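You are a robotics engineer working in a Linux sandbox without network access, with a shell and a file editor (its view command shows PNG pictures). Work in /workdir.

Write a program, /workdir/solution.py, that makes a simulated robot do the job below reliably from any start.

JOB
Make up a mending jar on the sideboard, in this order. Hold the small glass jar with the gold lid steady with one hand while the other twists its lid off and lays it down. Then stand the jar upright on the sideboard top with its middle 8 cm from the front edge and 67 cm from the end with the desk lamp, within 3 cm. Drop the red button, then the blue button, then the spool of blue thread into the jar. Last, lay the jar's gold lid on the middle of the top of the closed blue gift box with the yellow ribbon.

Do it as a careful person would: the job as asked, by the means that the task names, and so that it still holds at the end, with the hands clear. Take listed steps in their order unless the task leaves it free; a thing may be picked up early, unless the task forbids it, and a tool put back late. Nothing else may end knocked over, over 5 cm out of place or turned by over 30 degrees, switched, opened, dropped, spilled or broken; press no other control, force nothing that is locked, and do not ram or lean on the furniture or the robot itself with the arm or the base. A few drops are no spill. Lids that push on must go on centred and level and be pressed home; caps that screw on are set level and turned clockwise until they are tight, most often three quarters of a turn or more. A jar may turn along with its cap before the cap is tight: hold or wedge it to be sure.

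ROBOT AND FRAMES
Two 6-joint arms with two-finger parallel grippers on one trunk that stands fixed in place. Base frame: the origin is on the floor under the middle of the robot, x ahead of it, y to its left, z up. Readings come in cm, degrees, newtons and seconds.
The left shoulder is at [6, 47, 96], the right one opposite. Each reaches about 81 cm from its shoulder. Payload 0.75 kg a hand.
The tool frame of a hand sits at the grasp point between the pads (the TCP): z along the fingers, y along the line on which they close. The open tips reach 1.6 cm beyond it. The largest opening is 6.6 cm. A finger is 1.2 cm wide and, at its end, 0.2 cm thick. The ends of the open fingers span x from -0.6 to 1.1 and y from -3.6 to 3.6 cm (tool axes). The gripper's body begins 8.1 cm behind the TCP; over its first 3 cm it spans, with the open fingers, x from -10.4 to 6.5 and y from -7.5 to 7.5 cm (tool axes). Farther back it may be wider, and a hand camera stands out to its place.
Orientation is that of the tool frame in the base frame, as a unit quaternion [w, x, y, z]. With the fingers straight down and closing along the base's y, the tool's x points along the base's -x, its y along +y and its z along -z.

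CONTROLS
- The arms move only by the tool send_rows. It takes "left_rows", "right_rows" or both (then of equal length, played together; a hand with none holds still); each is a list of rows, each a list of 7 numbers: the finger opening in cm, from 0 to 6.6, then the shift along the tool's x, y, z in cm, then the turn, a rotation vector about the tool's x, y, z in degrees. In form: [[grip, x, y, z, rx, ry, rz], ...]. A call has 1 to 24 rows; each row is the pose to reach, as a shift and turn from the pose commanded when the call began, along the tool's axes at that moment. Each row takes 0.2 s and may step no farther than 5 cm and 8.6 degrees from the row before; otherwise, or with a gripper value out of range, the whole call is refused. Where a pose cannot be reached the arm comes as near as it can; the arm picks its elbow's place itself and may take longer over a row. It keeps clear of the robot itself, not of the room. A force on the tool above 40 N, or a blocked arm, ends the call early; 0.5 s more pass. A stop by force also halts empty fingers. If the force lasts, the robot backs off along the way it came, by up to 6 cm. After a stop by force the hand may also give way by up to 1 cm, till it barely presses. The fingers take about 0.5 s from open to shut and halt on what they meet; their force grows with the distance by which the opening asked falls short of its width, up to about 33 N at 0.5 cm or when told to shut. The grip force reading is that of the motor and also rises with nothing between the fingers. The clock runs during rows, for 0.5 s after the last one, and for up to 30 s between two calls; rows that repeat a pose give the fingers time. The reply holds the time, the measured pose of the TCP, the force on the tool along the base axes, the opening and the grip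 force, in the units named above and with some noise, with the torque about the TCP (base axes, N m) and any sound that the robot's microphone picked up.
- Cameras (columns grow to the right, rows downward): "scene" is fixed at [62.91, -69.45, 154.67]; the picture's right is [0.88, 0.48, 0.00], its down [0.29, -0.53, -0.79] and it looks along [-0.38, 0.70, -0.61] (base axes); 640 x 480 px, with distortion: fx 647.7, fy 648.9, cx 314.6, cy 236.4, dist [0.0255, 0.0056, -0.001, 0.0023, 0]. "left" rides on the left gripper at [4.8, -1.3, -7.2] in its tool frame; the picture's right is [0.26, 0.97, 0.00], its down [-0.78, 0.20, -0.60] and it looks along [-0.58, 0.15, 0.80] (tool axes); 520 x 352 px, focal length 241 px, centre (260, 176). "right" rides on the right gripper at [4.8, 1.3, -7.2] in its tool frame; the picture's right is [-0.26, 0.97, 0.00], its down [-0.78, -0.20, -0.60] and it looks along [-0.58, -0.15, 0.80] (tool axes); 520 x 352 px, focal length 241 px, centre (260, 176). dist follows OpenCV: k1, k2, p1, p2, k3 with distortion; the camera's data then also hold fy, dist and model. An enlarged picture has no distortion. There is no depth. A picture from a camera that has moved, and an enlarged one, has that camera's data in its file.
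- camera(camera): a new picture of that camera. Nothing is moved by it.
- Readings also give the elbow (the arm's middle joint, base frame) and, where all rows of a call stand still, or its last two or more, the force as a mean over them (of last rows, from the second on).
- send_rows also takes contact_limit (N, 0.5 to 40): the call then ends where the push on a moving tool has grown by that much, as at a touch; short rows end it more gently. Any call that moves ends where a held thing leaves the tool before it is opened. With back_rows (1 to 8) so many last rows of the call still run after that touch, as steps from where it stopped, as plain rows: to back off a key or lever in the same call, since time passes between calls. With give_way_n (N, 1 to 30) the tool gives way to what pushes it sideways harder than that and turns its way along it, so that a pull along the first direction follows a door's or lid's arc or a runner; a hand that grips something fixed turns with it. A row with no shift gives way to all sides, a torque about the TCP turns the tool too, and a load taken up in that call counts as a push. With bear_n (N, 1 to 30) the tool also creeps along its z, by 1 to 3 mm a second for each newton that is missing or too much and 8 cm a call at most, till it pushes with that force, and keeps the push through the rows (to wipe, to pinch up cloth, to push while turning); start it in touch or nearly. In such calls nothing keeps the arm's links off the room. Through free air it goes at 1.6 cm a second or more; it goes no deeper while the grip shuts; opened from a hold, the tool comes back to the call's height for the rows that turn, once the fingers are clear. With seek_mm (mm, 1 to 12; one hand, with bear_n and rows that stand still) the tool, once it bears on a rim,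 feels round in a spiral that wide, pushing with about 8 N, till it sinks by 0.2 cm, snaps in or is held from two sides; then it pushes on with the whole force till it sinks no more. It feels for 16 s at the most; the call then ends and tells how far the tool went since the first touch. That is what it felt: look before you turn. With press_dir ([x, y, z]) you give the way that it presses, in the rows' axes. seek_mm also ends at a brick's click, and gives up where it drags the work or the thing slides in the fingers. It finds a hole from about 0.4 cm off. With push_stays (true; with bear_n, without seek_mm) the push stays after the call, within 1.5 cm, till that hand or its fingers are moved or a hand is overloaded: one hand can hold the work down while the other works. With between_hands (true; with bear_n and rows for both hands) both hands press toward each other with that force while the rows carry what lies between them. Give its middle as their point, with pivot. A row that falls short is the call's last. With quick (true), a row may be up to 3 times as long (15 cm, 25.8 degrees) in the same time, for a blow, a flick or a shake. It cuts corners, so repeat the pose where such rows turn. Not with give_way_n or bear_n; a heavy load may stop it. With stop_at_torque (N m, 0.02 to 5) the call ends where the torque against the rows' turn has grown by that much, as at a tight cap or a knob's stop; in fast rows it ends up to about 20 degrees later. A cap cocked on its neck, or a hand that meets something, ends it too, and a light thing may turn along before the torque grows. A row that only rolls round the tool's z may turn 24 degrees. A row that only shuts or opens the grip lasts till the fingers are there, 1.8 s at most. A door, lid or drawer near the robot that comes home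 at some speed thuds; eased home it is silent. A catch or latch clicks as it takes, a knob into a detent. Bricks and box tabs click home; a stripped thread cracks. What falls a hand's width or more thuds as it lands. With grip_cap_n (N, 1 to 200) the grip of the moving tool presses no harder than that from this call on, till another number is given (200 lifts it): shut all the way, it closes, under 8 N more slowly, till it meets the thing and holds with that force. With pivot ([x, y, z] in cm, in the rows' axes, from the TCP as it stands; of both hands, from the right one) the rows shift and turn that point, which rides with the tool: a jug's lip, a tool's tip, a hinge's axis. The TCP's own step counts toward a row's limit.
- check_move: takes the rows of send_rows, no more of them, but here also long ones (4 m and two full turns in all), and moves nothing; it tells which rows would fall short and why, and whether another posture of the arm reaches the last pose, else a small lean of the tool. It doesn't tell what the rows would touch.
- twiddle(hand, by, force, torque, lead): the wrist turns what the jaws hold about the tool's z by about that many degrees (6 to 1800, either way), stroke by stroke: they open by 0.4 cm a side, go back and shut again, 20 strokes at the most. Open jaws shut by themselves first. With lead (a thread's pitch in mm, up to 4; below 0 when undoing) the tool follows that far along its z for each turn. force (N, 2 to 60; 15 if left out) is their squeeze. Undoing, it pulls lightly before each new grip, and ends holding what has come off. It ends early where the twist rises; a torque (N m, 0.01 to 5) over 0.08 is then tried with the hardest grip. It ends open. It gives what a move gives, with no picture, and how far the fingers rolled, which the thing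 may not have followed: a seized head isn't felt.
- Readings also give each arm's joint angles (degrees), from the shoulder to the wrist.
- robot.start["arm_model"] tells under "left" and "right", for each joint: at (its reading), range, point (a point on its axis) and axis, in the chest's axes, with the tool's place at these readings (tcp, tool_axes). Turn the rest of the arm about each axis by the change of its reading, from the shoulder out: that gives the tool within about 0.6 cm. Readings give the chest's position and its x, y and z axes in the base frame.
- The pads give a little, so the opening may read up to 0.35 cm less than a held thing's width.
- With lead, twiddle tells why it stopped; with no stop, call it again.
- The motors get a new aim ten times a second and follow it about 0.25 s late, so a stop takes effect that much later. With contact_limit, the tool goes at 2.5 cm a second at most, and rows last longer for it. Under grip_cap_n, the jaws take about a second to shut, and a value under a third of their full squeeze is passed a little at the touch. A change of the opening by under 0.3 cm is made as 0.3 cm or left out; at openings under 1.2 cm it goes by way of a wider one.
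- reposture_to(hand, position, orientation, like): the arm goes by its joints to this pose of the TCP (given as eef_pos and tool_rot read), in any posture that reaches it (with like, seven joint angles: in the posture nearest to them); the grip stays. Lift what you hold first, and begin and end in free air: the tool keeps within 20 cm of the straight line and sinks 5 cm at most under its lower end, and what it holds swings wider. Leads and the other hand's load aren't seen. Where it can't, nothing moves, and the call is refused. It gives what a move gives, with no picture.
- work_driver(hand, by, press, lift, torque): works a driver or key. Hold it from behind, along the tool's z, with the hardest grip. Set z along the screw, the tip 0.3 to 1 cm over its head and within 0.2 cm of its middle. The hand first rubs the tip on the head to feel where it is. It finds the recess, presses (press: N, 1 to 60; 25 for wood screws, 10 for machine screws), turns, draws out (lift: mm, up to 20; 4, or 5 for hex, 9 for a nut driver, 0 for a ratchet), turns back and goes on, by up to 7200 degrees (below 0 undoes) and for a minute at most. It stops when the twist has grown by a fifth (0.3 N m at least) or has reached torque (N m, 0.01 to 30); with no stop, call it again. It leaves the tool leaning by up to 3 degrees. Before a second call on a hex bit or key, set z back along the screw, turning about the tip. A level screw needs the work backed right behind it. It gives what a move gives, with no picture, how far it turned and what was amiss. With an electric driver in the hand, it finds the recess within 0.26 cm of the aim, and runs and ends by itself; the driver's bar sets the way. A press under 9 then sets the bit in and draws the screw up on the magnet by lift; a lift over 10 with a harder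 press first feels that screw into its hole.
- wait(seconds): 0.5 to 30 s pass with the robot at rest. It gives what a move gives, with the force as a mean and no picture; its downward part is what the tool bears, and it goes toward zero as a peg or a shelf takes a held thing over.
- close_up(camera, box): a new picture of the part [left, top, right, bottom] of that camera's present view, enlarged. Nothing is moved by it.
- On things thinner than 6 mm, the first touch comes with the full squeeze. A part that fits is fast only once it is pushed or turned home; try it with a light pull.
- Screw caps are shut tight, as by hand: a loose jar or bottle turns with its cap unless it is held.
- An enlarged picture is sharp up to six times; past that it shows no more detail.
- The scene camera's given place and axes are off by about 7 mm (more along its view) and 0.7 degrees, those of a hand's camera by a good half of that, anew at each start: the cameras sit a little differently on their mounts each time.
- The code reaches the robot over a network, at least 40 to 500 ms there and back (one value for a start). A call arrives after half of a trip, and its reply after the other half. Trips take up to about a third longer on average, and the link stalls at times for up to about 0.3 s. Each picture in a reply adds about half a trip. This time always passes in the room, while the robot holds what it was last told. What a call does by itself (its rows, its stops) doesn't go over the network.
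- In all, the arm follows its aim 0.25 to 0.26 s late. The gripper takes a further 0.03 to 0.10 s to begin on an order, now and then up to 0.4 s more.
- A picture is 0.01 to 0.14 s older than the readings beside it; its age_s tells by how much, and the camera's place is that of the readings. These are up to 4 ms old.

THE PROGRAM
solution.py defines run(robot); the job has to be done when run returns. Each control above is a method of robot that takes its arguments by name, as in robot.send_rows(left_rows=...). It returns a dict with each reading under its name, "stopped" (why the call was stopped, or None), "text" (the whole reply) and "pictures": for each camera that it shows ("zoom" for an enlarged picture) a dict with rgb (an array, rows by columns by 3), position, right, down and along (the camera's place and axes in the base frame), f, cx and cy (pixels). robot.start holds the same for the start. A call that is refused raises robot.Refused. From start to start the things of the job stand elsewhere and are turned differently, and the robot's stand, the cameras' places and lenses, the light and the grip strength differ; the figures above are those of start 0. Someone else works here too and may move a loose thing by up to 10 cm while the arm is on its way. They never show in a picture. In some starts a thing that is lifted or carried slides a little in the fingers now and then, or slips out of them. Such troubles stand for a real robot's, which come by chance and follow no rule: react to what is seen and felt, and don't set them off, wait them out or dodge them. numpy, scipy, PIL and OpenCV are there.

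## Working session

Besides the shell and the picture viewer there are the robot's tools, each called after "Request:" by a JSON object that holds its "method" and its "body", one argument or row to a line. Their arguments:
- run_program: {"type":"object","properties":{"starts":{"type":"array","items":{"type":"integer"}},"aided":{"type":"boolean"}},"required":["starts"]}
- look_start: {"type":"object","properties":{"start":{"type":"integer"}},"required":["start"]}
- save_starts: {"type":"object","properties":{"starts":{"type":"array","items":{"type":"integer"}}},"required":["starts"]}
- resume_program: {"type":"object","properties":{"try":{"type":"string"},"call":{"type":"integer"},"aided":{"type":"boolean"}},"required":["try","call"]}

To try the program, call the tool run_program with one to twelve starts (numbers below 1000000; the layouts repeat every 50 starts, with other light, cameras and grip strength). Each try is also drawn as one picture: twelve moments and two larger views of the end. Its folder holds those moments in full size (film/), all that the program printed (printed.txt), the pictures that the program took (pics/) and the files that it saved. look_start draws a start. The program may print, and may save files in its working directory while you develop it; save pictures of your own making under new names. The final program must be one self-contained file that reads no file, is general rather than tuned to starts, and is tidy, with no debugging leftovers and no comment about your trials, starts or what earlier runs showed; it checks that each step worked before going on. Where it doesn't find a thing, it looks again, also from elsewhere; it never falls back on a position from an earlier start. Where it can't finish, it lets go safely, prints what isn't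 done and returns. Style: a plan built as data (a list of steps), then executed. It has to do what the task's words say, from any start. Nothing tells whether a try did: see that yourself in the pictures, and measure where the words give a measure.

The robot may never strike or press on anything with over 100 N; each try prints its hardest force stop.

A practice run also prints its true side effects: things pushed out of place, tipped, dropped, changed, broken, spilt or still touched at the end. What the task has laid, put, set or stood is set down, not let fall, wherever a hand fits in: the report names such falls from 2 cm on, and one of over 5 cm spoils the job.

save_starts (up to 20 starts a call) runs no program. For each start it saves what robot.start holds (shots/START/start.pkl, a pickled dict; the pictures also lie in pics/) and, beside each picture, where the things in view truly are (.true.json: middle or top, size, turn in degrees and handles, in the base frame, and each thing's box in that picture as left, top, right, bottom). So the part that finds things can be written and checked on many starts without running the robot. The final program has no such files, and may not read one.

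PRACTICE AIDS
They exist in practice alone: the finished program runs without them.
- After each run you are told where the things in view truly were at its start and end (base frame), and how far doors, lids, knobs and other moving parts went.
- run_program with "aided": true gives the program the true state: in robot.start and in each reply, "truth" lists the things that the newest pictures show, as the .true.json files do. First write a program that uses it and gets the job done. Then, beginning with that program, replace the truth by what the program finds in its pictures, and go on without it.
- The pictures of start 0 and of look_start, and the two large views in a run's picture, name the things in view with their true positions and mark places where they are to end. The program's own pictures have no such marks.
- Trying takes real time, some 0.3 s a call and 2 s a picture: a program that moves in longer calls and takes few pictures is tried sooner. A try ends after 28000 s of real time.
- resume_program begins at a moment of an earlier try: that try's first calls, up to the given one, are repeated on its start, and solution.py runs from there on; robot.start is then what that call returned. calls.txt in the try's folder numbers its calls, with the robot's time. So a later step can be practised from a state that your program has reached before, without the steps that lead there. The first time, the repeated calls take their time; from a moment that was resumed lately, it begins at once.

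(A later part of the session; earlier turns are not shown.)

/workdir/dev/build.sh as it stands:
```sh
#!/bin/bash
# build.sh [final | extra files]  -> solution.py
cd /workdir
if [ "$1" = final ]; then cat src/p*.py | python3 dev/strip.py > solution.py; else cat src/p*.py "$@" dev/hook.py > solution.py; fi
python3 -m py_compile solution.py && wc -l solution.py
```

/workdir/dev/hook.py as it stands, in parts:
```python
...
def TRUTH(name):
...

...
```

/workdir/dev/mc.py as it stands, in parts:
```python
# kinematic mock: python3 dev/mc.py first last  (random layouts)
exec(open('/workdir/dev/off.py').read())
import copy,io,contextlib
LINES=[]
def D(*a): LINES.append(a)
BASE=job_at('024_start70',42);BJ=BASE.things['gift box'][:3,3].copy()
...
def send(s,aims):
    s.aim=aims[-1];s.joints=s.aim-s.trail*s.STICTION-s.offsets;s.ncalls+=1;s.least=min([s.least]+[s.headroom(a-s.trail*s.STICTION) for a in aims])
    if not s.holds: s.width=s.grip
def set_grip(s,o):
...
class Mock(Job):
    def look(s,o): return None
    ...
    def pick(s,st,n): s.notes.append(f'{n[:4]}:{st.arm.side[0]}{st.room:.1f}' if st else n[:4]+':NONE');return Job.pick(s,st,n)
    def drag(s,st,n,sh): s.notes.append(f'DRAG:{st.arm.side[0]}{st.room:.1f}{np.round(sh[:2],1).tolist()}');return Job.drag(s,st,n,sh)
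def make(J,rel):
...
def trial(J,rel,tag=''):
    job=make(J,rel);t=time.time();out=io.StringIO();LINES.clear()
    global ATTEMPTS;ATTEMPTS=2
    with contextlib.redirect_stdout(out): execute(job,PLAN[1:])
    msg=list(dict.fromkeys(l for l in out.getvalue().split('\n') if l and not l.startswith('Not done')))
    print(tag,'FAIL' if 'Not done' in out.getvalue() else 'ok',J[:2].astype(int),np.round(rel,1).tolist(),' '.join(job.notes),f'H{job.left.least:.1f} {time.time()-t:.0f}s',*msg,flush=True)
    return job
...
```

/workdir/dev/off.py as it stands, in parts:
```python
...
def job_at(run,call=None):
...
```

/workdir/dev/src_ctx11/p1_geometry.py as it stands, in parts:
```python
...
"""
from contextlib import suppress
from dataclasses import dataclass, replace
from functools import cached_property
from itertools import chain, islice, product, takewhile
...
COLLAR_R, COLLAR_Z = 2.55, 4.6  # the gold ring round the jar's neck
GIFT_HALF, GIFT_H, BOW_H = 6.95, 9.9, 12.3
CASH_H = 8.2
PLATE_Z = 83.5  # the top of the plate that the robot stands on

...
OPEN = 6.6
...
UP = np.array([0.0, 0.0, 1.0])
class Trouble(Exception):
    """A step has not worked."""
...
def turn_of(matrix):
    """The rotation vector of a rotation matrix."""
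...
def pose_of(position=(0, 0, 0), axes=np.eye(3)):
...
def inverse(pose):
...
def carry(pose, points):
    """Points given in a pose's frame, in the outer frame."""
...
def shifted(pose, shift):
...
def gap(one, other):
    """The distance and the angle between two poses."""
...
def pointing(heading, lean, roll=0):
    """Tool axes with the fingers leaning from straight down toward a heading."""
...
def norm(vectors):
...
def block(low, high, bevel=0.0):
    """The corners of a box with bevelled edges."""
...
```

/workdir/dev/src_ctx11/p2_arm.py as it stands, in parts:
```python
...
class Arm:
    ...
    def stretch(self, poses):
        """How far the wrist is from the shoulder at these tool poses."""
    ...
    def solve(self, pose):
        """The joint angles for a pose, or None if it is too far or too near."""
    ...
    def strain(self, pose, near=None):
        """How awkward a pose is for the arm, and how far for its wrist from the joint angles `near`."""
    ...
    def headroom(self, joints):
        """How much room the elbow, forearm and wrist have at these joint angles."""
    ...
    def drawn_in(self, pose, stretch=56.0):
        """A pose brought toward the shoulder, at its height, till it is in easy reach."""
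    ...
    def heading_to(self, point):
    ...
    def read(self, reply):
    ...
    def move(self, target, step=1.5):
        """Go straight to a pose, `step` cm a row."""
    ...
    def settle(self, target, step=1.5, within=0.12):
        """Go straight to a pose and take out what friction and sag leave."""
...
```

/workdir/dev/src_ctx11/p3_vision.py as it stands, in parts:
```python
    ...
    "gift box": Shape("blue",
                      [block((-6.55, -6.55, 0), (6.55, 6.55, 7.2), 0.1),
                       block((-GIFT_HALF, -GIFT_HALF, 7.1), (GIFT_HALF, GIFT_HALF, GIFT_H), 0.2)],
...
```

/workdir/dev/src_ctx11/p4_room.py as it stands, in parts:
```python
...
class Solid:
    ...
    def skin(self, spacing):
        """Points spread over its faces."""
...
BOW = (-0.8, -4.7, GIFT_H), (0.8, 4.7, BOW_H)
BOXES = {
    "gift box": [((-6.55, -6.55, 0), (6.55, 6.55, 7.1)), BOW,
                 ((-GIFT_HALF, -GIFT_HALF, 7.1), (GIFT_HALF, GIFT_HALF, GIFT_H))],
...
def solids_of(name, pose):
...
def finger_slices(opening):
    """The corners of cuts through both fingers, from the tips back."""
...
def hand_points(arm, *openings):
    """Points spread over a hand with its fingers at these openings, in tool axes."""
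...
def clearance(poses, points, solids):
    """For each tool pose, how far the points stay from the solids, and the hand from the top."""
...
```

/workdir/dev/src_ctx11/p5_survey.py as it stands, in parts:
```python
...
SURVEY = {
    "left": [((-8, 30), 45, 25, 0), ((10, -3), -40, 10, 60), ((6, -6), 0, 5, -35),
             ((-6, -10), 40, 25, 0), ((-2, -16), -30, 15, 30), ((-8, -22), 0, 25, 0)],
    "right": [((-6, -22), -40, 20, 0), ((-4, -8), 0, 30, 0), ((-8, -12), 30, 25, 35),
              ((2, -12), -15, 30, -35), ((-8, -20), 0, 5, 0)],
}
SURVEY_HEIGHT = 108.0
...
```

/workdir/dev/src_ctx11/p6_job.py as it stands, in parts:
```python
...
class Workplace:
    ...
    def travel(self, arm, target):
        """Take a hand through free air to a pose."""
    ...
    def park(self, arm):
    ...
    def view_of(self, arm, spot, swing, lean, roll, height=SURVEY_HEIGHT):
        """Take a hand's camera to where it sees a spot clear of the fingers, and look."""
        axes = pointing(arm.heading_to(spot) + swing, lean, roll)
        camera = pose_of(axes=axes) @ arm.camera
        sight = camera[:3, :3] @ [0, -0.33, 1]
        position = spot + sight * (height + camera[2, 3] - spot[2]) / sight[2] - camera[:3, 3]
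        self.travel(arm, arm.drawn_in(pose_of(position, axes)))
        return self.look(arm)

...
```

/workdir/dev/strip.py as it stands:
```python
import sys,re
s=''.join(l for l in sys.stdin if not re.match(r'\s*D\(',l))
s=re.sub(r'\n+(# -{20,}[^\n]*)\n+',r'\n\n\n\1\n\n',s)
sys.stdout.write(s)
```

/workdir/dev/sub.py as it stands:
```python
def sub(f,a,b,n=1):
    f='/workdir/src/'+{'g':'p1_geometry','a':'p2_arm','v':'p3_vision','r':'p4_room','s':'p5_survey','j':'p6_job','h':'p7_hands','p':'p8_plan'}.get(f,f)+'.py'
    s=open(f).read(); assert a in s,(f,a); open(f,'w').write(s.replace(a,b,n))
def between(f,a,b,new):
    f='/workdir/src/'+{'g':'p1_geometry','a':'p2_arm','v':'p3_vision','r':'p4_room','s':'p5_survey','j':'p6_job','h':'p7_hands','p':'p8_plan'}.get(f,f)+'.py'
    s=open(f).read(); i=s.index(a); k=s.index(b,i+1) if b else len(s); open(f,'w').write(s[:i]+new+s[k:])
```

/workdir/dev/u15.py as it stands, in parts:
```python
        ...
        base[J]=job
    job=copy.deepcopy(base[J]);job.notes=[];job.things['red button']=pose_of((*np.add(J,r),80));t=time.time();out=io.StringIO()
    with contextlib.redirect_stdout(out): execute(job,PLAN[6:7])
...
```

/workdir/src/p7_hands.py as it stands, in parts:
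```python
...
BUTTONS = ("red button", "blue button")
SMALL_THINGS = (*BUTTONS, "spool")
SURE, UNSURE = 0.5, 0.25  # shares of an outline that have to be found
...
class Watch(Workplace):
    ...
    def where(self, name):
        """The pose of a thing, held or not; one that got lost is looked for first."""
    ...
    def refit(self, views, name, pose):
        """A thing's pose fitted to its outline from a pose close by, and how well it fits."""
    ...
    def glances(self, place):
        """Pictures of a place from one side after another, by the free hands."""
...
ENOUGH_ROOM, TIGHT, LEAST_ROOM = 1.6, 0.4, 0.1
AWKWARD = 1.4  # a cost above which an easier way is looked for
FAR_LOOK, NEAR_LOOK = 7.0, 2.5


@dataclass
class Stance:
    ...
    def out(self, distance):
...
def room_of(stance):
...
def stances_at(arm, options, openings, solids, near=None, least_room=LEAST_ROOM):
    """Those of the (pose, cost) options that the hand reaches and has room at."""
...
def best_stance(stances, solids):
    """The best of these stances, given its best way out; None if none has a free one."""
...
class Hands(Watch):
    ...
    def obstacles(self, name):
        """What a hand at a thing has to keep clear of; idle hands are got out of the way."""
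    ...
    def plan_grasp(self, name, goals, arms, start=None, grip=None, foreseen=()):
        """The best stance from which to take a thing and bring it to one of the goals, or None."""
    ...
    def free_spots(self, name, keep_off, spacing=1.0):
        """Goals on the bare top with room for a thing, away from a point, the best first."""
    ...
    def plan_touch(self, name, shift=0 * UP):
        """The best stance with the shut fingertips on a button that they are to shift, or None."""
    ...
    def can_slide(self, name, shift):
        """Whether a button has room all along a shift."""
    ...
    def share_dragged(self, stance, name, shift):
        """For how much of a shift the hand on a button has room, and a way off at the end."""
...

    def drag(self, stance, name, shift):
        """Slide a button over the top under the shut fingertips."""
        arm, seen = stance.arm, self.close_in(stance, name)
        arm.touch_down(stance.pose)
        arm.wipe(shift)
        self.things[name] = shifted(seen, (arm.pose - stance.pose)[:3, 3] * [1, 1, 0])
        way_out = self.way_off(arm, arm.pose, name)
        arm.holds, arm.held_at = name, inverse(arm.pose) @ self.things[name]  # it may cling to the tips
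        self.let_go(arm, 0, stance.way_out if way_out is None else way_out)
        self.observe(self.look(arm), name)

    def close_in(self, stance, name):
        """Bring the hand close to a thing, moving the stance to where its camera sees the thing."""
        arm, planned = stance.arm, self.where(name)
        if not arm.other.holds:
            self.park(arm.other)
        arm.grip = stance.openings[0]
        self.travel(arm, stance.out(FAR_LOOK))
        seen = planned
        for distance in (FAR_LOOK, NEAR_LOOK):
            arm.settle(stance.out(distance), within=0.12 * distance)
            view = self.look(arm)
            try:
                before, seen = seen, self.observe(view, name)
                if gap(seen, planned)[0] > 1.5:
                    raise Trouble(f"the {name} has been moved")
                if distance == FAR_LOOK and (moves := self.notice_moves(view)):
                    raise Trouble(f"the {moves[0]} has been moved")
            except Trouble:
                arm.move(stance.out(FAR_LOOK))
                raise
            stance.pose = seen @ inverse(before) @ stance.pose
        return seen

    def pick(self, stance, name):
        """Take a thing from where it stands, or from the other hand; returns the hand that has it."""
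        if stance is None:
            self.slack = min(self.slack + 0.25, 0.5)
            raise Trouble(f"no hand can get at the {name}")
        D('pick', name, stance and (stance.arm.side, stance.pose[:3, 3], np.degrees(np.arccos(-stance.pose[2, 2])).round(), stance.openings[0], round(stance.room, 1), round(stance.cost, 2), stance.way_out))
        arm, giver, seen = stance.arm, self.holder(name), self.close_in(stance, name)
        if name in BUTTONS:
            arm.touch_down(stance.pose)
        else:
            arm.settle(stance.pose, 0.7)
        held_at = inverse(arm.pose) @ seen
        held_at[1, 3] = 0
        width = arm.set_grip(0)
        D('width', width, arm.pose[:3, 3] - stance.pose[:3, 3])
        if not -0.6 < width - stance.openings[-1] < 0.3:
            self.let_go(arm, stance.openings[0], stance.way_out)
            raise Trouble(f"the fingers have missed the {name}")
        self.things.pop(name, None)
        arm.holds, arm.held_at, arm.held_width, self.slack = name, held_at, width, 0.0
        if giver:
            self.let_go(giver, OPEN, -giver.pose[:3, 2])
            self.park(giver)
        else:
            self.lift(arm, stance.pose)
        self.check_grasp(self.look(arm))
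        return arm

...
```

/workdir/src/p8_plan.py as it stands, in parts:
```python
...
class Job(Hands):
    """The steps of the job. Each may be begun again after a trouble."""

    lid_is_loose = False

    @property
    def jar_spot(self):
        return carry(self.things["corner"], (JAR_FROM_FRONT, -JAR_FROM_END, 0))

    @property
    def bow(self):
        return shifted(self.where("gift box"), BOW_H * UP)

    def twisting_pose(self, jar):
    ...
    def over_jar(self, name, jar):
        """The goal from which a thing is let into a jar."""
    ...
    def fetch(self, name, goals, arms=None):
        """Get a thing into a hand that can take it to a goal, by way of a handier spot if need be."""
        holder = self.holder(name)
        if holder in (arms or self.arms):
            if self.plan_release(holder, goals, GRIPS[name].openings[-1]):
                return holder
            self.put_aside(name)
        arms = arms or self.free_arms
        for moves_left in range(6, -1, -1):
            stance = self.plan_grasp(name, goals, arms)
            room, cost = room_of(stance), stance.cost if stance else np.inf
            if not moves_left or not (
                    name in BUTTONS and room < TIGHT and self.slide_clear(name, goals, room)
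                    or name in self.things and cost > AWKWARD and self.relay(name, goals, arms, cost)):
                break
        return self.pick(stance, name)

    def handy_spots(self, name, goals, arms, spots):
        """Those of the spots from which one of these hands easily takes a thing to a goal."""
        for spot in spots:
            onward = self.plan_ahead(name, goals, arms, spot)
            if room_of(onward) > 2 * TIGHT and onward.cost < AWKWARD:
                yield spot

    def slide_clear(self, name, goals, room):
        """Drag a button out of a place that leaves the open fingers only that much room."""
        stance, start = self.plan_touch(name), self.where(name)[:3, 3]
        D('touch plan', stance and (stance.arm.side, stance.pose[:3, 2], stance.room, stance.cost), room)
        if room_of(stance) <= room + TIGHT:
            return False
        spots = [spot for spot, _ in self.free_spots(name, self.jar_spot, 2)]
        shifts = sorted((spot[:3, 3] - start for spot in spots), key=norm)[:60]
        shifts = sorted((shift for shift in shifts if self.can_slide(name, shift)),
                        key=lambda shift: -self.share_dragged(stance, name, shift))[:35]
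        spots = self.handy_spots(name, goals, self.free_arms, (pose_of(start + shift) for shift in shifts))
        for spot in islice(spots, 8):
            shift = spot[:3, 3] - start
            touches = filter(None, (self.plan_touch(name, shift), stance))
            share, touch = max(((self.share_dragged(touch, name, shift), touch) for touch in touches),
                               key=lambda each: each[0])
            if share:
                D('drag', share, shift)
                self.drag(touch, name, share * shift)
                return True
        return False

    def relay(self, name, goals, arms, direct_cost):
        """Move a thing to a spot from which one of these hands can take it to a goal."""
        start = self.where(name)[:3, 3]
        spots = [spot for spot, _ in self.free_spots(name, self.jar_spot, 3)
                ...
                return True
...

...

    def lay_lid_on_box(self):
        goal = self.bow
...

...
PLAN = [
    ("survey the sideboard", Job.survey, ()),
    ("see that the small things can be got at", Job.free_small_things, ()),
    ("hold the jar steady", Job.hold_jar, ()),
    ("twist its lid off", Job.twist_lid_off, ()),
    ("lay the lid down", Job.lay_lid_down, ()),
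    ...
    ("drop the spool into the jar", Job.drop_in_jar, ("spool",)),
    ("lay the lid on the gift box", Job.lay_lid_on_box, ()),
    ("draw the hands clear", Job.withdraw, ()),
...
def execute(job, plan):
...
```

```bash
cd /workdir && cp -r src dev/src_v1 && python3 - <<'E'
exec(open('dev/sub.py').read())
sub('g','from contextlib import suppress\n','from contextlib import suppress\nfrom copy import copy\n')
sub('g','GIFT_HALF, GIFT_H, BOW_H = 6.95, 9.9, 12.3\n','GIFT_HALF, GIFT_H, BOW_H = 6.95, 9.9, 12.3\nGIFT_BODY = 6.55  # half its width under its lid\n')
sub('v','[block((-6.55, -6.55, 0), (6.55, 6.55, 7.2), 0.1),','[block((-GIFT_BODY, -GIFT_BODY, 0), (GIFT_BODY, GIFT_BODY, 7.2), 0.1),')
sub('r','[((-6.55, -6.55, 0), (6.55, 6.55, 7.1)), BOW,','[((-GIFT_BODY, -GIFT_BODY, 0), (GIFT_BODY, GIFT_BODY, 7.1)), BOW,')
sub('h','FAR_LOOK, NEAR_LOOK = 7.0, 2.5\n','FAR_LOOK, NEAR_LOOK = 7.0, 2.5\nMOST_SLACK, RUN_UP = 0.5, 1.5\n')
sub('h','self.slack = min(self.slack + 0.25, 0.5)','self.slack = min(self.slack + 0.25, MOST_SLACK)')
sub('h','def drag(self, stance, name, shift):','def drag(self, name, stance, shift):')
sub('h','    def close_in(self, stance, name):','''    def plan_push(self, length):
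        """The best stance from which both fingertips push the gift box that far along its y, or None."""
        box, others = self.where("gift box"), self.obstacles("gift box")
        way, tips = np.sign(length) * box[:3, 1], finger_slices(OPEN)[:, 0].reshape(-1, 3)
        own, shares = solids_of("gift box", box), np.linspace(0, 1, 7)
        swept = np.concatenate([solid.skin(1.0) for solid in own]) + abs(length) * shares[:, None, None] * way
        if min(solid.distance(swept).min() for solid in others) < TIGHT:
            return None
        heading, face = np.degrees(np.arctan2(way[1], way[0])), box[:3, 3] - (GIFT_BODY + RUN_UP) * way
        stances, stroke = [], (RUN_UP + abs(length)) * way
        for swing, lean, side, height in product(range(-45, 46, 15), range(45, 71, 5), (-1, 1), (3, 4.5)):
            along = pointing(heading + swing, lean)[:, 2]
            across = side * np.cross(along, way) / norm(np.cross(along, way))
            axes = np.column_stack([np.cross(across, along), across, along])
            pose = pose_of(face + height * UP - axes @ tips.mean(0), axes)
            pose = shifted(pose, -way * np.max((carry(pose, tips) - face) @ way))
            for arm in self.free_arms:
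                cost = arm.strain(shifted(pose, stroke)) + 0.004 * abs(swing)
                for stance in stances_at(arm, [(pose, cost)], (OPEN,), own + others):
                    poses = [shifted(pose, share * stroke) for share in shares]
                    stance.room = min(stance.room, clearance(poses, hand_points(arm, OPEN), others).min())
                    stances.append(stance)
        return best_stance(stances, own + others)

    def push_box(self, stance, length):
        """Slide the gift box over the top before the open fingers, and see where it has got to."""
        arm, box = stance.arm, self.where("gift box")
        way = np.sign(length) * box[:3, 1]
        if not arm.other.holds:
            self.park(arm.other)
        arm.grip = OPEN
        self.travel(arm, stance.out(FAR_LOOK))
        arm.settle(stance.pose, within=0.3)
        with suppress(Trouble):
            arm.move(shifted(stance.pose, (RUN_UP + abs(length)) * way), 0.4)
        box = shifted(box, max((arm.pose - stance.pose)[:3, 3] @ way - RUN_UP, 0) * way)
        self.things["gift box"] = box
        arm.move(stance.pose)
        arm.move(stance.out(FAR_LOOK))
        views = [*islice(self.glances(box[:3, 3]), 2), self.look(self.scene)]
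        seen, _ = max((self.spot(view, "gift box") for view in views), key=lambda each: each[1])
        self.things["gift box"], support = self.refit(views, "gift box", seen)
        D('pushed', length, box[:3, 3], self.things["gift box"][:3, 3], turn_of(self.things["gift box"]), support, TRUTH('gift box'))
        if support < UNSURE:
            raise Trouble("the gift box does not show where it was pushed")

    def close_in(self, stance, name):''')
between('p','        for moves_left in range(6, -1, -1):','    def handy_spots(','''        for moves_left in range(6, -1, -1):
            stance = self.plan_grasp(name, goals, arms)
            if not (moves_left and self.make_handier(name, goals, arms, stance)):
                break
        return self.pick(stance, name)

    def make_handier(self, name, goals, arms, stance):
        """Move a thing, or what is in its way, if this stance at it is a poor one; tells whether it did."""
        if slide := self.plan_slide(name, goals, room_of(stance)):
            self.drag(name, *slide)
            return True
        cost = stance.cost if stance else np.inf
        if name in self.things and cost > AWKWARD and self.relay(name, goals, arms, cost):
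            return True
        return not stance and name in SMALL_THINGS and self.slack == MOST_SLACK and self.make_way(name, goals)

''')
between('p','    def slide_clear(','    def relay(','''    def plan_slide(self, name, goals, room):
        """A stance and a shift that drag a button out of a place with so little room, or None."""
        if name not in BUTTONS or room >= TIGHT:
            return None
        stance, start = self.plan_touch(name), self.where(name)[:3, 3]
        D('touch plan', stance and (stance.arm.side, stance.pose[:3, 2], stance.room, stance.cost), room)
        if room_of(stance) <= room + TIGHT:
            return None
        spots = [spot for spot, _ in self.free_spots(name, self.jar_spot, 2)]
        shifts = sorted((spot[:3, 3] - start for spot in spots), key=norm)[:60]
        shifts = sorted((shift for shift in shifts if self.can_slide(name, shift)),
                        key=lambda shift: -self.share_dragged(stance, name, shift))[:35]
        spots = self.handy_spots(name, goals, self.free_arms, (pose_of(start + shift) for shift in shifts))
        for spot in islice(spots, 8):
            shift = spot[:3, 3] - start
            touches = filter(None, (self.plan_touch(name, shift), stance))
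            share, touch = max(((self.share_dragged(touch, name, shift), touch) for touch in touches),
                               key=lambda each: each[0])
            if share:
                D('drag', share, shift)
                return touch, share * shift
        return None

    def make_way(self, name, goals):
        """Push the gift box aside, if that lets a hand get at a small thing."""
        box, ahead = self.where("gift box"), copy(self)
        ahead.slack = 0.0
        for length in (4.2, -4.2, 8, 12):
            ahead.things = {**self.things, "gift box": box @ pose_of((0, length, 0))}
            stance = ahead_free = None
            stance = self.plan_push(length)
            D('push plan', length, stance and (stance.arm.side, stance.pose[:3, 2], stance.room, stance.cost))
            if stance:
                room = room_of(ahead.plan_grasp(name, goals, self.free_arms))
                if room >= TIGHT or ahead.plan_slide(name, goals, room):
                    self.slack, self.box_home = 0.0, box if self.box_home is None else self.box_home
                    self.push_box(stance, length)
                    return True
        return False

'''.replace("            stance = ahead_free = None\n",""))
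sub('p','    lid_is_loose = False\n','    lid_is_loose = False\n    box_home = None  # where the gift box stood before it had to make way\n')
sub('p','    def lay_lid_on_box(self):','''    def push_box_back(self):
        if self.box_home is None:
            return
        length = carry(inverse(self.where("gift box")), self.box_home[:3, 3])[1]
        if abs(length) > 1 and (stance := self.plan_push(length)):
            self.push_box(stance, length)
        distance, angle = gap(self.where("gift box"), self.box_home)
        if distance > 4.6 or angle > 25:
            raise Trouble("the gift box is out of its place")

    def lay_lid_on_box(self):''')
sub('p','    ("lay the lid on the gift box"','    ("push the gift box back, if it had to make way", Job.push_box_back, ()),\n    ("lay the lid on the gift box"')
s=open('dev/mc.py').read()
s=s.replace("def drag(s,st,n,sh):","def drag(s,n,st,sh):").replace("Job.drag(s,st,n,sh)","Job.drag(s,n,st,sh)\n    def push_box(s,st,l): s.notes.append(f'PUSH:{st.arm.side[0]}{st.room:.1f}[{l:.1f}]');return Job.push_box(s,st,l)\n    def spot(s,v,n): return s.where(n),1\n    def refit(s,v,n,p): return p,1").replace("ATTEMPTS=2","ATTEMPTS=int(os.environ.get('ATT',2))")
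open('dev/mc.py','w').write(s)
E
grep -n "drag(\|slide_clear" dev/*.py src/*.py | grep -v "^dev/src\|final_v1" | head; cat > dev/u28.py <<'E'
import sys;A=sys.argv[1:];sys.argv=sys.argv[:1]
exec(open('/workdir/dev/mc.py').read())
for J,rel in eval(A[0]):
    trial(np.array(J,float),np.array(rel,float))
    if len(A)>1:
        for l in LINES:
            if l[0] in('push plan','touch plan','drag'): print('   ',*l)
E
time FULL=1 ATT=7 python3 dev/u28.py "[((50,8),[(10,-3.7),(-14.3,-13.4),(-1,-22.1)])]" v
```

```text
dev/mc.py:27:    def drag(s,n,st,sh): s.notes.append(f'DRAG:{st.arm.side[0]}{st.room:.1f}{np.round(sh[:2],1).tolist()}');return Job.drag(s,n,st,sh)
dev/u25.py:12:    own=[sh for sh in (1,.7,.45,.25) if self.can_drag(stance,name,sh*s)]
dev/u25.py:17:        line+=f' touch {room_of(tch):.1f} '+str([sh for sh in (1,.7,.45,.25) if tch and self.can_drag(tch,name,sh*s)][:1])
dev/x1.py:5:def drag(self, stance, name, shift):
dev/x_pull.py:8:            job.drag(replace(base,pose=shifted(rel,p+(*off,0))),n,np.array([0.2,3,0]))
dev/x_pull.py:11:            if q[1]-home[1]>2: job.drag(replace(base,pose=shifted(rel,q+(0,.6,0))),n,np.array([0,home[1]-q[1],0]))
src/p7_hands.py:383:    def drag(self, name, stance, shift):
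src/p8_plan.py:92:            self.drag(name, *slide)Traceback (most recent call last):
  File "/workdir/dev/u28.py", line 4, in <module>
    trial(np.array(J,float),np.array(rel,float))
    ~~~~~^^^^^^^^^^^^^^^^^^^^^^^^^^^^^^^^^^^^^^^
  File "<string>", line 58, in trial
  File "/workdir/src/p8_plan.py", line 375, in execute
    step(job, *arguments)
    ~~~~^^^^^^^^^^^^^^^^^
  File "/workdir/src/p8_plan.py", line 275, in drop_in_jar
    arm = self.release_over_jar(name)
  File "/workdir/src/p8_plan.py", line 285, in release_over_jar
    arm = self.fetch(name, goals)
  File "/workdir/src/p8_plan.py", line 85, in fetch
    if not (moves_left and self.make_handier(name, goals, arms, stance)):
                           ~~~~~~~~~~~~~~~~~^^^^^^^^^^^^^^^^^^^^^^^^^^^
  File "/workdir/src/p8_plan.py", line 97, in make_handier
    return not stance and name in SMALL_THINGS and self.slack == MOST_SLACK and self.make_way(name, goals)
                                                                                ~~~~~~~~~~~~~^^^^^^^^^^^^^
  File "/workdir/src/p8_plan.py", line 131, in make_way
    box, ahead = self.where("gift box"), copy(self)
                                         ~~~~^^^^^^
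TypeError: 'module' object is not callable. Did you mean: 'copy.copy(...)'?

real	2m29.078s
user	2m25.092s
sys	0m0.474s
```

```bash
cd /workdir && sed -i 's/^import copy,io,contextlib/import io,contextlib\nfrom copy import deepcopy/; s/copy\.deepcopy/deepcopy/' dev/mc.py dev/u15.py && grep -n "copy" dev/hook.py dev/restore.py dev/off.py; sed -i 's/^def D(\*a): LINES.append(a)/def D(*a): LINES.append((*a,round(time.process_time())))/' dev/mc.py; time FULL=1 ATT=7 python3 dev/u28.py "[((50,8),[(10,-3.7),(-14.3,-13.4),(-1,-22.1)])]" v
```

```text
dev/hook.py:43:    import copy
dev/hook.py:47:    _SNAPS.append(copy.deepcopy((what, len(REC.log) + globals().get('CALL0', 0), arms, np.r_[job.scene.mount, job.scene.gains], rest)))
dev/off.py:10:    im=cv2.resize(view.rgb[...,::-1],None,fx=k,fy=k,interpolation=cv2.INTER_CUBIC).copy()
 FAIL [50  8] [[10.0, -3.7], [-14.3, -13.4], [-1.0, -22.1]] clos:l1.6 jar:r1.2 red :NONE red :NONE red :NONE red :NONE red :NONE red :NONE red :NONE H9.0 333s drop the red button into the jar: no hand can get at the red button
    touch plan None -inf 23
    touch plan None -inf 65
    touch plan None -inf 106
    push plan 4.2 None 143
    push plan -4.2 ('left', array([ 0.18, -0.68, -0.71]), np.float64(1.3905462473051244), np.float64(0.574669142345337)) 144
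    touch plan None -inf 148
    push plan 8 None 148
    push plan 12 None 148
    touch plan None -inf 152
    push plan 4.2 None 189
    push plan -4.2 ('left', array([ 0.18, -0.68, -0.71]), np.float64(1.3905462473051244), np.float64(0.574669142345337)) 190
    touch plan None -inf 193
    push plan 8 None 194
    push plan 12 None 194
    touch plan None -inf 198
    push plan 4.2 None 233
    push plan -4.2 ('left', array([ 0.18, -0.68, -0.71]), np.float64(1.3905462473051244), np.float64(0.574669142345337)) 234
    touch plan None -inf 238
    push plan 8 None 238
    push plan 12 None 238
    touch plan None -inf 242
    push plan 4.2 None 280
    push plan -4.2 ('left', array([ 0.18, -0.68, -0.71]), np.float64(1.3905462473051244), np.float64(0.574669142345337)) 280
    touch plan None -inf 284
    push plan 8 None 284
    push plan 12 None 284
    touch plan None -inf 288
    push plan 4.2 None 324
    push plan -4.2 ('left', array([ 0.18, -0.68, -0.71]), np.float64(1.3905462473051244), np.float64(0.574669142345337)) 324
    touch plan None -inf 328
    push plan 8 None 328
    push plan 12 None 328
real	5m33.393s
user	5m27.556s
sys	0m0.592s
```

```bash
cd /workdir && cat > dev/u29.py <<'E'
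exec(open('/workdir/dev/off.py').read())
job=job_at('056_start91',138);self=job
length=float(sys.argv[1])
box, others = self.where("gift box"), self.obstacles("gift box")
way, tips = np.sign(length) * box[:3, 1], finger_slices(OPEN)[:, 0].reshape(-1, 3)
own, shares = solids_of("gift box", box), np.linspace(0, 1, 7)
swept = np.concatenate([solid.skin(1.0) for solid in own]) + abs(length) * shares[:, None, None] * way
print('swept',min(solid.distance(swept).min() for solid in others))
heading, face = np.degrees(np.arctan2(way[1], way[0])), box[:3, 3] - (GIFT_BODY + RUN_UP) * way
stroke=(RUN_UP + abs(length)) * way;rows=[]
for op in (OPEN,4,2.5):
  tips = finger_slices(op)[:, 0].reshape(-1, 3);rows=[]
  for swing, lean, side, height in product(range(-60, 46, 10), range(25, 76, 5), (-1, 1), (3, 4.5,5.5)):
    along = pointing(heading + swing, lean)[:, 2]
    across = side * np.cross(along, way) / norm(np.cross(along, way))
    axes = np.column_stack([np.cross(across, along), across, along])
    pose = pose_of(face + height * UP - axes @ tips.mean(0), axes)
    pose = shifted(pose, -way * np.max((carry(pose, tips) - face) @ way))
    for arm in self.arms:
        s0,s1=arm.strain(pose),arm.strain(shifted(pose,stroke))
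        if max(s0,s1)<np.inf:
            pts=hand_points(arm,op)
            a=clearance([pose],pts,own)[0];b=clearance([shifted(pose,k*stroke) for k in shares],pts,others).min()
            rows.append((round(min(a,b),2),arm.side,swing,lean,side,height,round(a,2),round(b,2),round(s0,2),round(s1,2),round(arm.stretch(shifted(pose,stroke)),1)))
  print(op,len(rows))
  for r in sorted(rows,reverse=True)[:6]: print('  ',*r)
E
python3 dev/u29.py 4.2
```

```text
swept 1.9741161298033896
6.6 324
   1.06 right -10 35 -1 5.5 1.33 1.06 0.27 0.62 58.6
   0.79 right -30 30 -1 5.5 1.17 0.79 0.17 0.56 58.5
   0.73 right -10 35 1 5.5 1.41 0.73 0.32 0.71 58.2
   0.73 right -20 30 1 5.5 1.3 0.73 0.35 0.75 58.6
   0.66 right -40 30 -1 5.5 1.11 0.66 0.11 0.52 58.3
   0.61 right -10 40 -1 5.5 1.35 0.61 0.23 0.52 57.2
4 324
   1.34 right -10 35 -1 5.5 1.34 1.6 0.27 0.62 58.6
   1.3 right -20 30 1 5.5 1.33 1.3 0.35 0.75 58.6
   1.22 right -10 35 1 5.5 1.43 1.22 0.32 0.71 58.2
   1.2 right -20 35 -1 5.5 1.3 1.2 0.18 0.5 57.5
   1.2 right -30 30 -1 5.5 1.2 1.44 0.17 0.56 58.5
   1.16 right -10 40 -1 5.5 1.4 1.16 0.23 0.52 57.2
2.5 324
   1.45 right -10 35 1 5.5 1.45 1.62 0.32 0.71 58.2
   1.42 right -10 40 -1 5.5 1.42 1.59 0.23 0.52 57.2
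   1.36 right -10 35 -1 5.5 1.36 2.0 0.27 0.62 58.6
   1.35 right -20 30 1 5.5 1.35 1.73 0.35 0.75 58.6
   1.31 right -20 35 -1 5.5 1.31 1.65 0.18 0.5 57.5
   1.3 right -30 30 1 5.5 1.3 1.51 0.27 0.68 58.0
```

```bash
cd /workdir && python3 - <<'E'
exec(open('dev/sub.py').read())
between('h','    def plan_push(','    def push_box(','''    def plan_push(self, length):
        """The best stance from which both fingertips push the gift box that far along its y, or None."""
        box, others = self.where("gift box"), self.obstacles("gift box")
        way, own = np.sign(length) * box[:3, 1], solids_of("gift box", box)
        shifts = np.linspace(0, RUN_UP + abs(length), 8)[:, None] * way
        swept = np.concatenate([solid.skin(1.0) + shift for solid in own for shift in shifts])
        if min(solid.distance(swept).min() for solid in others) < LEAST_ROOM:
            return None
        heading, start = np.degrees(np.arctan2(way[1], way[0])), box[:3, 3] - (GIFT_BODY + RUN_UP) * way
        tips, stances = finger_slices(PUSH_OPENING)[:, 0].reshape(-1, 3), []
        for swing, lean, side, height in product(range(-50, 51, 10), range(30, 66, 5), (-1, 1), (3.5, 5)):
            along = pointing(heading + swing, lean)[:, 2]
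            across = side * np.cross(along, way) / norm(np.cross(along, way))
            axes = np.column_stack([np.cross(across, along), across, along])
            ends = tips @ axes.T
            pose = pose_of(start + (height - ends[:, 2].mean()) * UP - np.max(ends @ way) * way, axes)
            pose = shifted(pose, -(ends.mean(0) @ box[:3, 0]) * box[:3, 0])
            poses = [shifted(pose, shift) for shift in shifts]
            for arm in self.free_arms:
                cost = arm.strain(poses[-1]) + 0.004 * abs(swing)
                for stance in stances_at(arm, [(pose, cost)], (PUSH_OPENING,), own):
                    room = clearance(poses, hand_points(arm, PUSH_OPENING), others).min()
                    stances.append(replace(stance, room=min(stance.room, room)))
        return best_stance(stances, own + others)

''')
sub('h','''        arm.grip = OPEN
        self.travel(arm, stance.out(FAR_LOOK))
        arm.settle(stance.pose, within=0.3)''','''        arm.grip = PUSH_OPENING
        self.travel(arm, stance.out(FAR_LOOK))
        arm.settle(stance.pose, within=0.3)''')
sub('h','MOST_SLACK, RUN_UP = 0.5, 1.5\n','MOST_SLACK = 0.5\nPUSH_OPENING, RUN_UP = 4.0, 1.5  # of the fingers at a push, and how far off they begin\n')
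sub('h','before the open fingers, and','before the fingertips, and')
E
cat > dev/u30.py <<'E'
exec(open('/workdir/dev/off.py').read())
job=job_at(sys.argv[1],int(sys.argv[2]));name='red button';goals=job.over_jar(name,job.where('jar'))
def D(*a): print(*a,round(time.process_time()),flush=True)
job.push_box=lambda st,l:print('PUSH',l,st.pose,st.way_out)
print(job.make_way(name,goals))
E
python3 dev/u30.py 056_start91 138
```

```text
push plan 4.2 ('right', array([ 0.1 ,  0.56, -0.82]), np.float64(1.1810606855288266), np.float64(0.9207339107287514)) 2
touch plan ('right', array([ 0.55,  0.51, -0.66]), np.float64(1.0948854724826589), np.float64(0.7977405393738097)) -inf 4
drag 0.25 [-11.    -1.06   0.  ] 20
PUSH 4.2 [[ 0.07 -0.99  0.1  49.73]
 [-0.83  0.    0.56 -1.03]
 [-0.56 -0.12 -0.82 86.44]
 [ 0.    0.    0.    1.  ]] [-0.1  -0.56  0.82]
True
```

```bash
cd /workdir && cat > dev/u31.py <<'E'
# mock of the red button's step + push back for places behind the gift box, slack spent: u31.py cases
import sys;A=sys.argv[1:];sys.argv=sys.argv[:1]
exec(open('/workdir/dev/mc.py').read())
ATTEMPTS=5;base={}
for J,r in eval(A[0]):
    if J not in base:
        job=make(np.array(J,float),[np.array(r),np.array((-14.3,-13.4)),np.array((-1,-22.))])
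        with contextlib.redirect_stdout(io.StringIO()): execute(job,PLAN[2:6])
        base[J]=job
    job=deepcopy(base[J]);job.notes=[];job.things['red button']=pose_of((*np.add(J,r),80));t=time.time();out=io.StringIO();job.slack=MOST_SLACK
    with contextlib.redirect_stdout(out): execute(job,[PLAN[6],PLAN[9]])
    print('FAIL' if 'Not done' in out.getvalue() else 'ok',J,r,*job.notes,f'H{job.left.least:.1f} {time.time()-t:.0f}s',job.where('gift box')[:2,3],*dict.fromkeys(l[32:] for l in out.getvalue().split('\n') if l.startswith(('drop','push'))),flush=True)
E
(FULL=1 timeout 560 python3 dev/u31.py "[((50,8),(10,-3.7)),((50,8),(10,-6.5)),((50,8),(12,-3))]" > /tmp/a.txt 2>&1 &  FULL=1 timeout 560 python3 dev/u31.py "[((50,13),(10,-3.7)),((50,3),(10,-3.7)),((45,3),(10,-3.7))]" > /tmp/b.txt 2>&1; wait); cat /tmp/a.txt /tmp/b.txt
```

```text
ok (50, 8) (10, -3.7) PUSH:r1.4[4.2] DRAG:r0.2[-2.3, -0.4] DRAG:r1.2[-3.5, -0.5] DRAG:r1.5[-1.5, -3.0] DRAG:r1.6[-1.3, 0.2] DRAG:r1.6[-0.4, 1.5] red :r0.4 PUSH:l1.5[-4.2] H0.7 76s [50.  8.]
ok (50, 8) (10, -6.5) PUSH:r0.9[8.0] DRAG:l1.6[-2.3, 0.1] red :l0.5 PUSH:l1.3[-8.0] H-0.7 80s [50.  8.]
ok (50, 8) (12, -3) PUSH:r0.9[8.0] DRAG:l0.3[-8.1, -0.3] red :r1.2 PUSH:l1.3[-8.0] H-0.7 33s [50.  8.]
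ok (50, 13) (10, -3.7) PUSH:r0.5[4.2] DRAG:l0.1[-2.5, -0.9] red :NONE red :NONE PUSH:l1.3[4.2] red :l0.6 PUSH:l1.1[-8.4] H0.0 232s [50. 13.] : no hand can get at the red button
ok (50, 3) (10, -3.7) PUSH:r1.5[4.2] DRAG:r0.8[-2.3, -0.4] DRAG:r1.2[-1.7, -0.5] red :r0.5 PUSH:l1.5[-4.2] H0.3 67s [50.  3.]
ok (45, 3) (10, -3.7) PUSH:r1.5[4.2] DRAG:r0.8[-0.8, -0.4] DRAG:r0.9[-2.3, -1.2] red :r0.9 PUSH:l1.5[-4.2] H-0.6 127s [45.  3.]
```

```bash
cd /workdir && cat > dev/u32.py <<'E'
exec(open('/workdir/dev/off.py').read())
job=job_at(sys.argv[1],int(sys.argv[2]));name='red button';goals=job.over_jar(name,job.where('jar'));D=lambda *a:None
box=job.where('gift box');f=lambda s:s and f'{s.arm.side[0]} room {s.room:.1f} cost {s.cost:.1f} z {s.pose[:3,2]} H {s.arm.headroom(s.arm.solve(s.pose)):.1f}'
for L in eval(sys.argv[3]):
    a=copy(job);a.things={**job.things,'gift box':box@pose_of((0,L,0))}
    g=a.plan_grasp(name,goals,a.arms);sl=a.plan_slide(name,goals,room_of(g))
    print(L,'push',f(job.plan_push(L)),'| back',f(a.plan_push(-L)),'\n    grasp',f(g),'| slide',sl and (f(sl[0]),sl[1]),flush=True)
E
python3 dev/u32.py 056_start91 138 "(4.2,6,7,8)" > /tmp/a.txt & python3 dev/u32.py 056_start91 138 "(9,10,11,12)" > /tmp/b.txt; wait; cat /tmp/a.txt /tmp/b.txt
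```

```text
4.2 push r room 1.2 cost 0.9 z [ 0.1   0.56 -0.82] H 47.5 | back l room 1.5 cost 0.5 z [-0.   -0.5  -0.87] H 1.5 
    grasp None | slide ('r room 0.1 cost 1.1 z [ 0.69  0.42 -0.59] H 42.8', array([-2.75, -0.26,  0.  ]))
6 push r room 0.8 cost 0.9 z [ 0.2   0.54 -0.82] H 46.7 | back l room 1.4 cost 0.6 z [ 0.25 -0.43 -0.87] H 2.9 
    grasp None | slide ('r room 1.6 cost 0.8 z [ 0.62  0.43 -0.65] H 41.7', array([-6.3 , -0.05,  0.  ]))
7 push r room 0.4 cost 0.9 z [ 0.22  0.6  -0.77] H 48.4 | back l room 1.3 cost 0.7 z [ 0.32 -0.38 -0.87] H 3.6 
    grasp None | slide ('r room 1.9 cost 0.7 z [ 0.67  0.4  -0.63] H 41.3', array([-7.99,  1.93,  0.  ]))
8 push r room 0.4 cost 0.9 z [ 0.22  0.6  -0.77] H 48.4 | back l room 1.1 cost 0.7 z [ 0.32 -0.38 -0.87] H 2.7 
    grasp None | slide ('r room 1.7 cost 0.7 z [ 0.65  0.42 -0.63] H 41.6', array([-7.98,  2.93,  0.  ]))
9 push None | back l room 1.1 cost 0.7 z [ 0.32 -0.38 -0.87] H 2.0 
    grasp None | slide ('l room 1.6 cost 0.6 z [ 0.75  0.02 -0.66] H 16.8', array([-7.  , -0.08,  0.  ]))
10 push None | back l room 1.0 cost 0.8 z [ 0.38 -0.32 -0.87] H 2.8 
    grasp None | slide ('l room 1.6 cost 0.5 z [ 0.73 -0.06 -0.68] H 15.9', array([-7.  , -0.08,  0.  ]))
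11 push None | back l room 0.7 cost 0.8 z [ 0.38 -0.32 -0.87] H 2.1 
    grasp l room 0.4 cost 0.8 z [ 0.37 -0.37 -0.85] H 11.3 | slide ('l room 1.6 cost 0.5 z [ 0.75 -0.12 -0.65] H 15.6', array([-0.01, -4.11,  0.  ]))
12 push None | back None 
    grasp l room 1.3 cost 1.1 z [ 0.69  0.   -0.72] H 16.0 | slide None
```

```bash
cd /workdir && python3 - <<'E'
exec(open('dev/sub.py').read())
between('p','    def make_way(','    def relay(','''    def make_way(self, name, goals):
        """Push the gift box aside, if that lets a hand get at a small thing and it can be pushed back."""
        self.slack = 0.0
        box, ahead, options = self.where("gift box"), copy(self), []
        for length in (-4, 4, 6, 8, 10, 12):
            ahead.things = {**self.things, "gift box": box @ pose_of((0, length, 0))}
            if (push := self.plan_push(length)) and (back := ahead.plan_push(-length)):
                grasp = ahead.plan_grasp(name, goals, self.free_arms)
                stance, _ = ahead.plan_slide(name, goals, room_of(grasp)) or (grasp, None)
                D('push plan', length, push.room, back.room, room_of(grasp), room_of(stance))
                if stance:
                    options.append((min(2 * push.room, 2 * back.room, stance.room), push, length))
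        if options:
            _, push, length = max(options, key=lambda option: option[0])
            self.box_home = box if self.box_home is None else self.box_home
            self.push_box(push, length)
        return bool(options)

''')
s=open('dev/mc.py').read()
if 'LOWH' not in s:
    s=s.replace("    if not s.holds: s.width=s.grip","    if os.environ.get('LOWH') and (h:=min(s.headroom(a-s.trail*s.STICTION) for a in aims))<0.3:\n        import traceback;print('LOWH',round(h,1),[f.name for f in traceback.extract_stack()][-8:-1],file=sys.stderr)\n    if not s.holds: s.width=s.grip")
open('dev/mc.py','w').write(s)
E
(LOWH=1 FULL=1 timeout 570 python3 dev/u31.py "[((50,8),(10,-3.7)),((50,8),(10,-6.5)),((45,3),(10,-3.7))]" > /tmp/a.txt 2>&1 &  LOWH=1 FULL=1 timeout 570 python3 dev/u31.py "[((50,13),(10,-3.7)),((50,3),(10,-3.7)),((50,13),(11,-6.5))]" > /tmp/b.txt 2>&1; wait); cat /tmp/a.txt /tmp/b.txt
```

```text
ok (50, 8) (10, -3.7) PUSH:r0.7[6.0] DRAG:r1.8[-7.1, 0.3] DRAG:r1.6[-0.9, 0.1] red :r1.0 PUSH:l1.4[-6.0] H0.8 69s [50.  8.]
ok (50, 8) (10, -6.5) PUSH:r0.7[6.0] DRAG:r1.6[-2.7, -1.3] red :r0.6 PUSH:l1.4[-6.0] H0.8 95s [50.  8.]
LOWH -2.9 ['make_way', 'push_box', 'push_box', 'glances', 'view_of', 'travel', 'follow']
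LOWH -2.2 ['pick', 'pick', 'close_in', 'close_in', 'park', 'travel', 'follow']
ok (45, 3) (10, -3.7) PUSH:r1.4[8.0] red :r1.1 PUSH:l1.3[-8.0] H-2.9 92s [45.  3.]
FAIL (50, 13) (10, -3.7) red :NONE red :NONE red :NONE red :NONE red :NONE H3.1 154s [50. 13.] : no hand can get at the red button
LOWH -1.9 ['make_way', 'push_box', 'push_box', 'glances', 'view_of', 'travel', 'follow']
LOWH -1.2 ['drag', 'drag', 'close_in', 'close_in', 'park', 'travel', 'follow']
ok (50, 3) (10, -3.7) PUSH:r1.2[8.0] DRAG:r1.7[-4.1, 0.4] red :r1.0 PUSH:l1.3[-8.0] H-1.9 57s [50.  3.]
FAIL (50, 13) (11, -6.5) red :NONE red :NONE red :NONE red :NONE red :NONE H3.1 154s [50. 13.] : no hand can get at the red button
```

```bash
cd /workdir && python3 - <<'E'
exec(open('dev/sub.py').read())
between('p','    def make_way(','    def relay(','''    def make_way(self, name, goals):
        """Push the gift box aside, if that lets a hand get at a small thing and it can be pushed back."""
        box, ahead, options = self.where("gift box"), copy(self), []
        ahead.slack = 0.0
        for length in (-4, 4, 6, 8, 10, 12):
            ahead.things = {**self.things, "gift box": box @ pose_of((0, length, 0))}
            if (push := self.plan_push(length)) and (back := ahead.plan_push(-length)):
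                grasp = ahead.plan_grasp(name, goals, self.free_arms)
                stance, _ = ahead.plan_slide(name, goals, room_of(grasp)) or (grasp, None)
                D('push plan', length, push.room, back.room, room_of(grasp), room_of(stance))
                if stance:
                    options.append((push.merit + back.merit + stance.merit, push, length))
        if options:
            _, push, length = max(options, key=lambda option: option[0])
            self.slack, self.box_home = 0.0, box if self.box_home is None else self.box_home
            self.push_box(push, length)
        return bool(options)

''')
sub('j','''        self.travel(arm, arm.drawn_in(pose_of(position, axes)))
''','''        pose = arm.drawn_in(pose_of(position, axes))
        if arm.strain(pose) == np.inf:
            raise Trouble(f"the {arm.side} hand cannot get to where it is to look from")
        self.travel(arm, pose)
''')
E
(LOWH=1 FULL=1 timeout 570 python3 dev/u31.py "[((50,8),(10,-3.7)),((50,8),(10,-6.5)),((45,3),(10,-3.7)),((50,18),(10,-5))]" > /tmp/a.txt 2>&1 &  LOWH=1 FULL=1 timeout 570 python3 dev/u31.py "[((50,13),(10,-3.7)),((50,3),(10,-3.7)),((50,13),(11,-6.5))]" > /tmp/b.txt 2>&1; wait); cat /tmp/a.txt /tmp/b.txt
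```

```text
ok (50, 8) (10, -3.7) PUSH:r1.4[6.0] DRAG:r1.8[-7.1, 0.3] DRAG:r1.6[-0.9, 0.1] red :r1.0 PUSH:l1.4[-6.0] H0.8 79s [50.  8.]
ok (50, 8) (10, -6.5) PUSH:r1.4[6.0] DRAG:r1.6[-2.7, -1.3] red :r0.6 PUSH:l1.4[-6.0] H0.8 97s [50.  8.]
LOWH 0.2 ['<module>', 'execute', 'push_box_back', 'push_box', 'push_box', 'travel', 'follow']
LOWH 0.2 ['<module>', 'execute', 'push_box_back', 'push_box', 'push_box', 'move', 'follow']
ok (45, 3) (10, -3.7) PUSH:r1.5[4.0] DRAG:r0.6[-3.1, -1.6] red :r0.9 PUSH:l1.5[-4.0] H0.2 99s [45.  3.]
ok (50, 18) (10, -5) PUSH:l1.1[6.0] DRAG:l1.6[-0.1, -2.3] red :l1.0 PUSH:l1.4[-6.0] H2.3 77s [50. 18.]
FAIL (50, 13) (10, -3.7) red :NONE red :NONE red :NONE red :NONE red :NONE H3.1 173s [50. 13.] : no hand can get at the red button
ok (50, 3) (10, -3.7) PUSH:r1.4[6.0] DRAG:r1.6[-6.1, 0.4] red :r1.6 PUSH:l1.4[-6.0] H1.5 56s [50.  3.]
ok (50, 13) (11, -6.5) PUSH:r0.5[4.0] DRAG:l0.5[-2.5, -1.4] red :NONE red :NONE PUSH:l1.1[6.0] red :l1.8 PUSH:l1.0[-10.0] H2.4 274s [50. 13.] : no hand can get at the red button
```

```bash
cd /workdir && cat > dev/u33.py <<'E'
import sys;sys.argv=sys.argv[:1]
exec(open('/workdir/dev/mc.py').read())
for J in product((40,45,50),(3,8,13,18)):
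    job=make(np.array(J,float),[np.array((-4,-12.)),np.array((-14.3,-13.4)),np.array((-1,-22.))]);arm=job.left;hs=[]
    def pose_for(spot,swing,lean,roll,height):
        axes = pointing(arm.heading_to(spot) + swing, lean, roll)
        camera = pose_of(axes=axes) @ arm.camera
        sight = camera[:3, :3] @ [0, -0.33, 1]
        position = spot + sight * (height + camera[2, 3] - spot[2]) / sight[2] - camera[:3, 3]
        return arm.drawn_in(pose_of(position, axes))
    for spot,*po in SURVEY['left']:
        hs.append(arm.headroom(arm.solve(pose_for(np.r_[np.add(J,spot),80],*po,SURVEY_HEIGHT))))
    gs=[arm.headroom(arm.solve(pose_for(np.r_[J[0],J[1]+dy,80],arm.sign*s,l,arm.sign*r,106))) for dy in (0,8,22) for s,l,r in ((0, 0, 0), (35, 20, 0), (-40, 10, 60))]
    print(J,np.round(hs,1),np.round(gs,1))
E
python3 dev/u33.py
```

```text
(40, 3) [14.7  0.2  8.5 15.5  5.9 12.3] [ 7.7  0.  10.6  5.9 -4.   9.4  1.  -6.1  5.9]
(40, 8) [14.5  2.8 10.7 15.6  8.3 13.8] [ 9.8  2.1 12.3  8.  -2.5 11.1  2.7 -6.1  7.6]
(40, 13) [15.2  5.7 13.  15.9 10.9 15.4] [12.2  4.  14.3 10.3 -1.2 13.2  4.4 -6.   9.6]
(40, 18) [16.9  8.5 15.6 16.2 13.6 17.1] [14.7  5.8 16.6 12.8 -0.4 15.7  6.1 -4.2 11.6]
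(45, 3) [19.   1.7 11.4 19.9  8.4 16.1] [10.3  1.6 13.7  8.  -2.9 12.   2.  -6.2  7.5]
(45, 8) [19.3  4.2 13.5 20.4 10.7 17.8] [12.3  3.4 15.5  9.9 -1.5 13.8  3.5 -6.2  9.1]
(45, 13) [20.2  6.8 15.8 21.1 13.2 19.6] [14.6  5.2 17.5 12.1 -0.3 15.9  5.  -6.1 10.8]
(45, 18) [21.6  9.4 18.5 21.9 15.7 21.6] [17.   6.7 19.8 14.2  0.6 18.1  6.4 -3.8 12.5]
(50, 3) [22.   3.  13.9 23.9 10.4 19.7] [12.5  2.9 16.5  9.7 -1.9 14.4  2.7 -6.2  8.9]
(50, 8) [22.6  5.4 16.  24.9 12.7 21.4] [14.4  4.6 18.3 11.5 -0.7 16.1  4.1 -6.2 10.3]
(50, 13) [23.5  7.7 18.3 25.9 15.1 23.4] [16.5  6.2 20.3 13.4  0.4 18.   5.4 -5.5 11.8]
(50, 18) [24.6 10.1 20.8 27.  17.6 25.5] [18.8  7.6 22.4 15.4  1.5 20.   6.7 -3.3 13.3]
```

```bash
cd /workdir; sed -n 38,50p dev/hook.py; dev/build.sh
```

```text
        if r.get('pictures'):
            return [(t['centre'][:2], t['foot_top_z'][0], t['tilt']) for t in r.get('truth') or [] if t['name'] == key]

_SNAPS = []
def SNAP(job, what):
    import copy
    arms = {a.side: {k: v for k, v in a.__dict__.items() if k not in ('robot', 'other', 'errors', 'on_slip', 'overhead')} for a in (job.left, job.right)}
    rest = {k: v for k, v in job.__dict__.items() if k not in ('robot', 'left', 'right', 'scene', 'places')}
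    if rest['bare'] is not None: rest['bare'] = rest['bare'].astype(np.float16)
    _SNAPS.append(copy.deepcopy((what, len(REC.log) + globals().get('CALL0', 0), arms, np.r_[job.scene.mount, job.scene.gains], rest)))
    return _SNAPS[-1][1]
2191 solution.py
```

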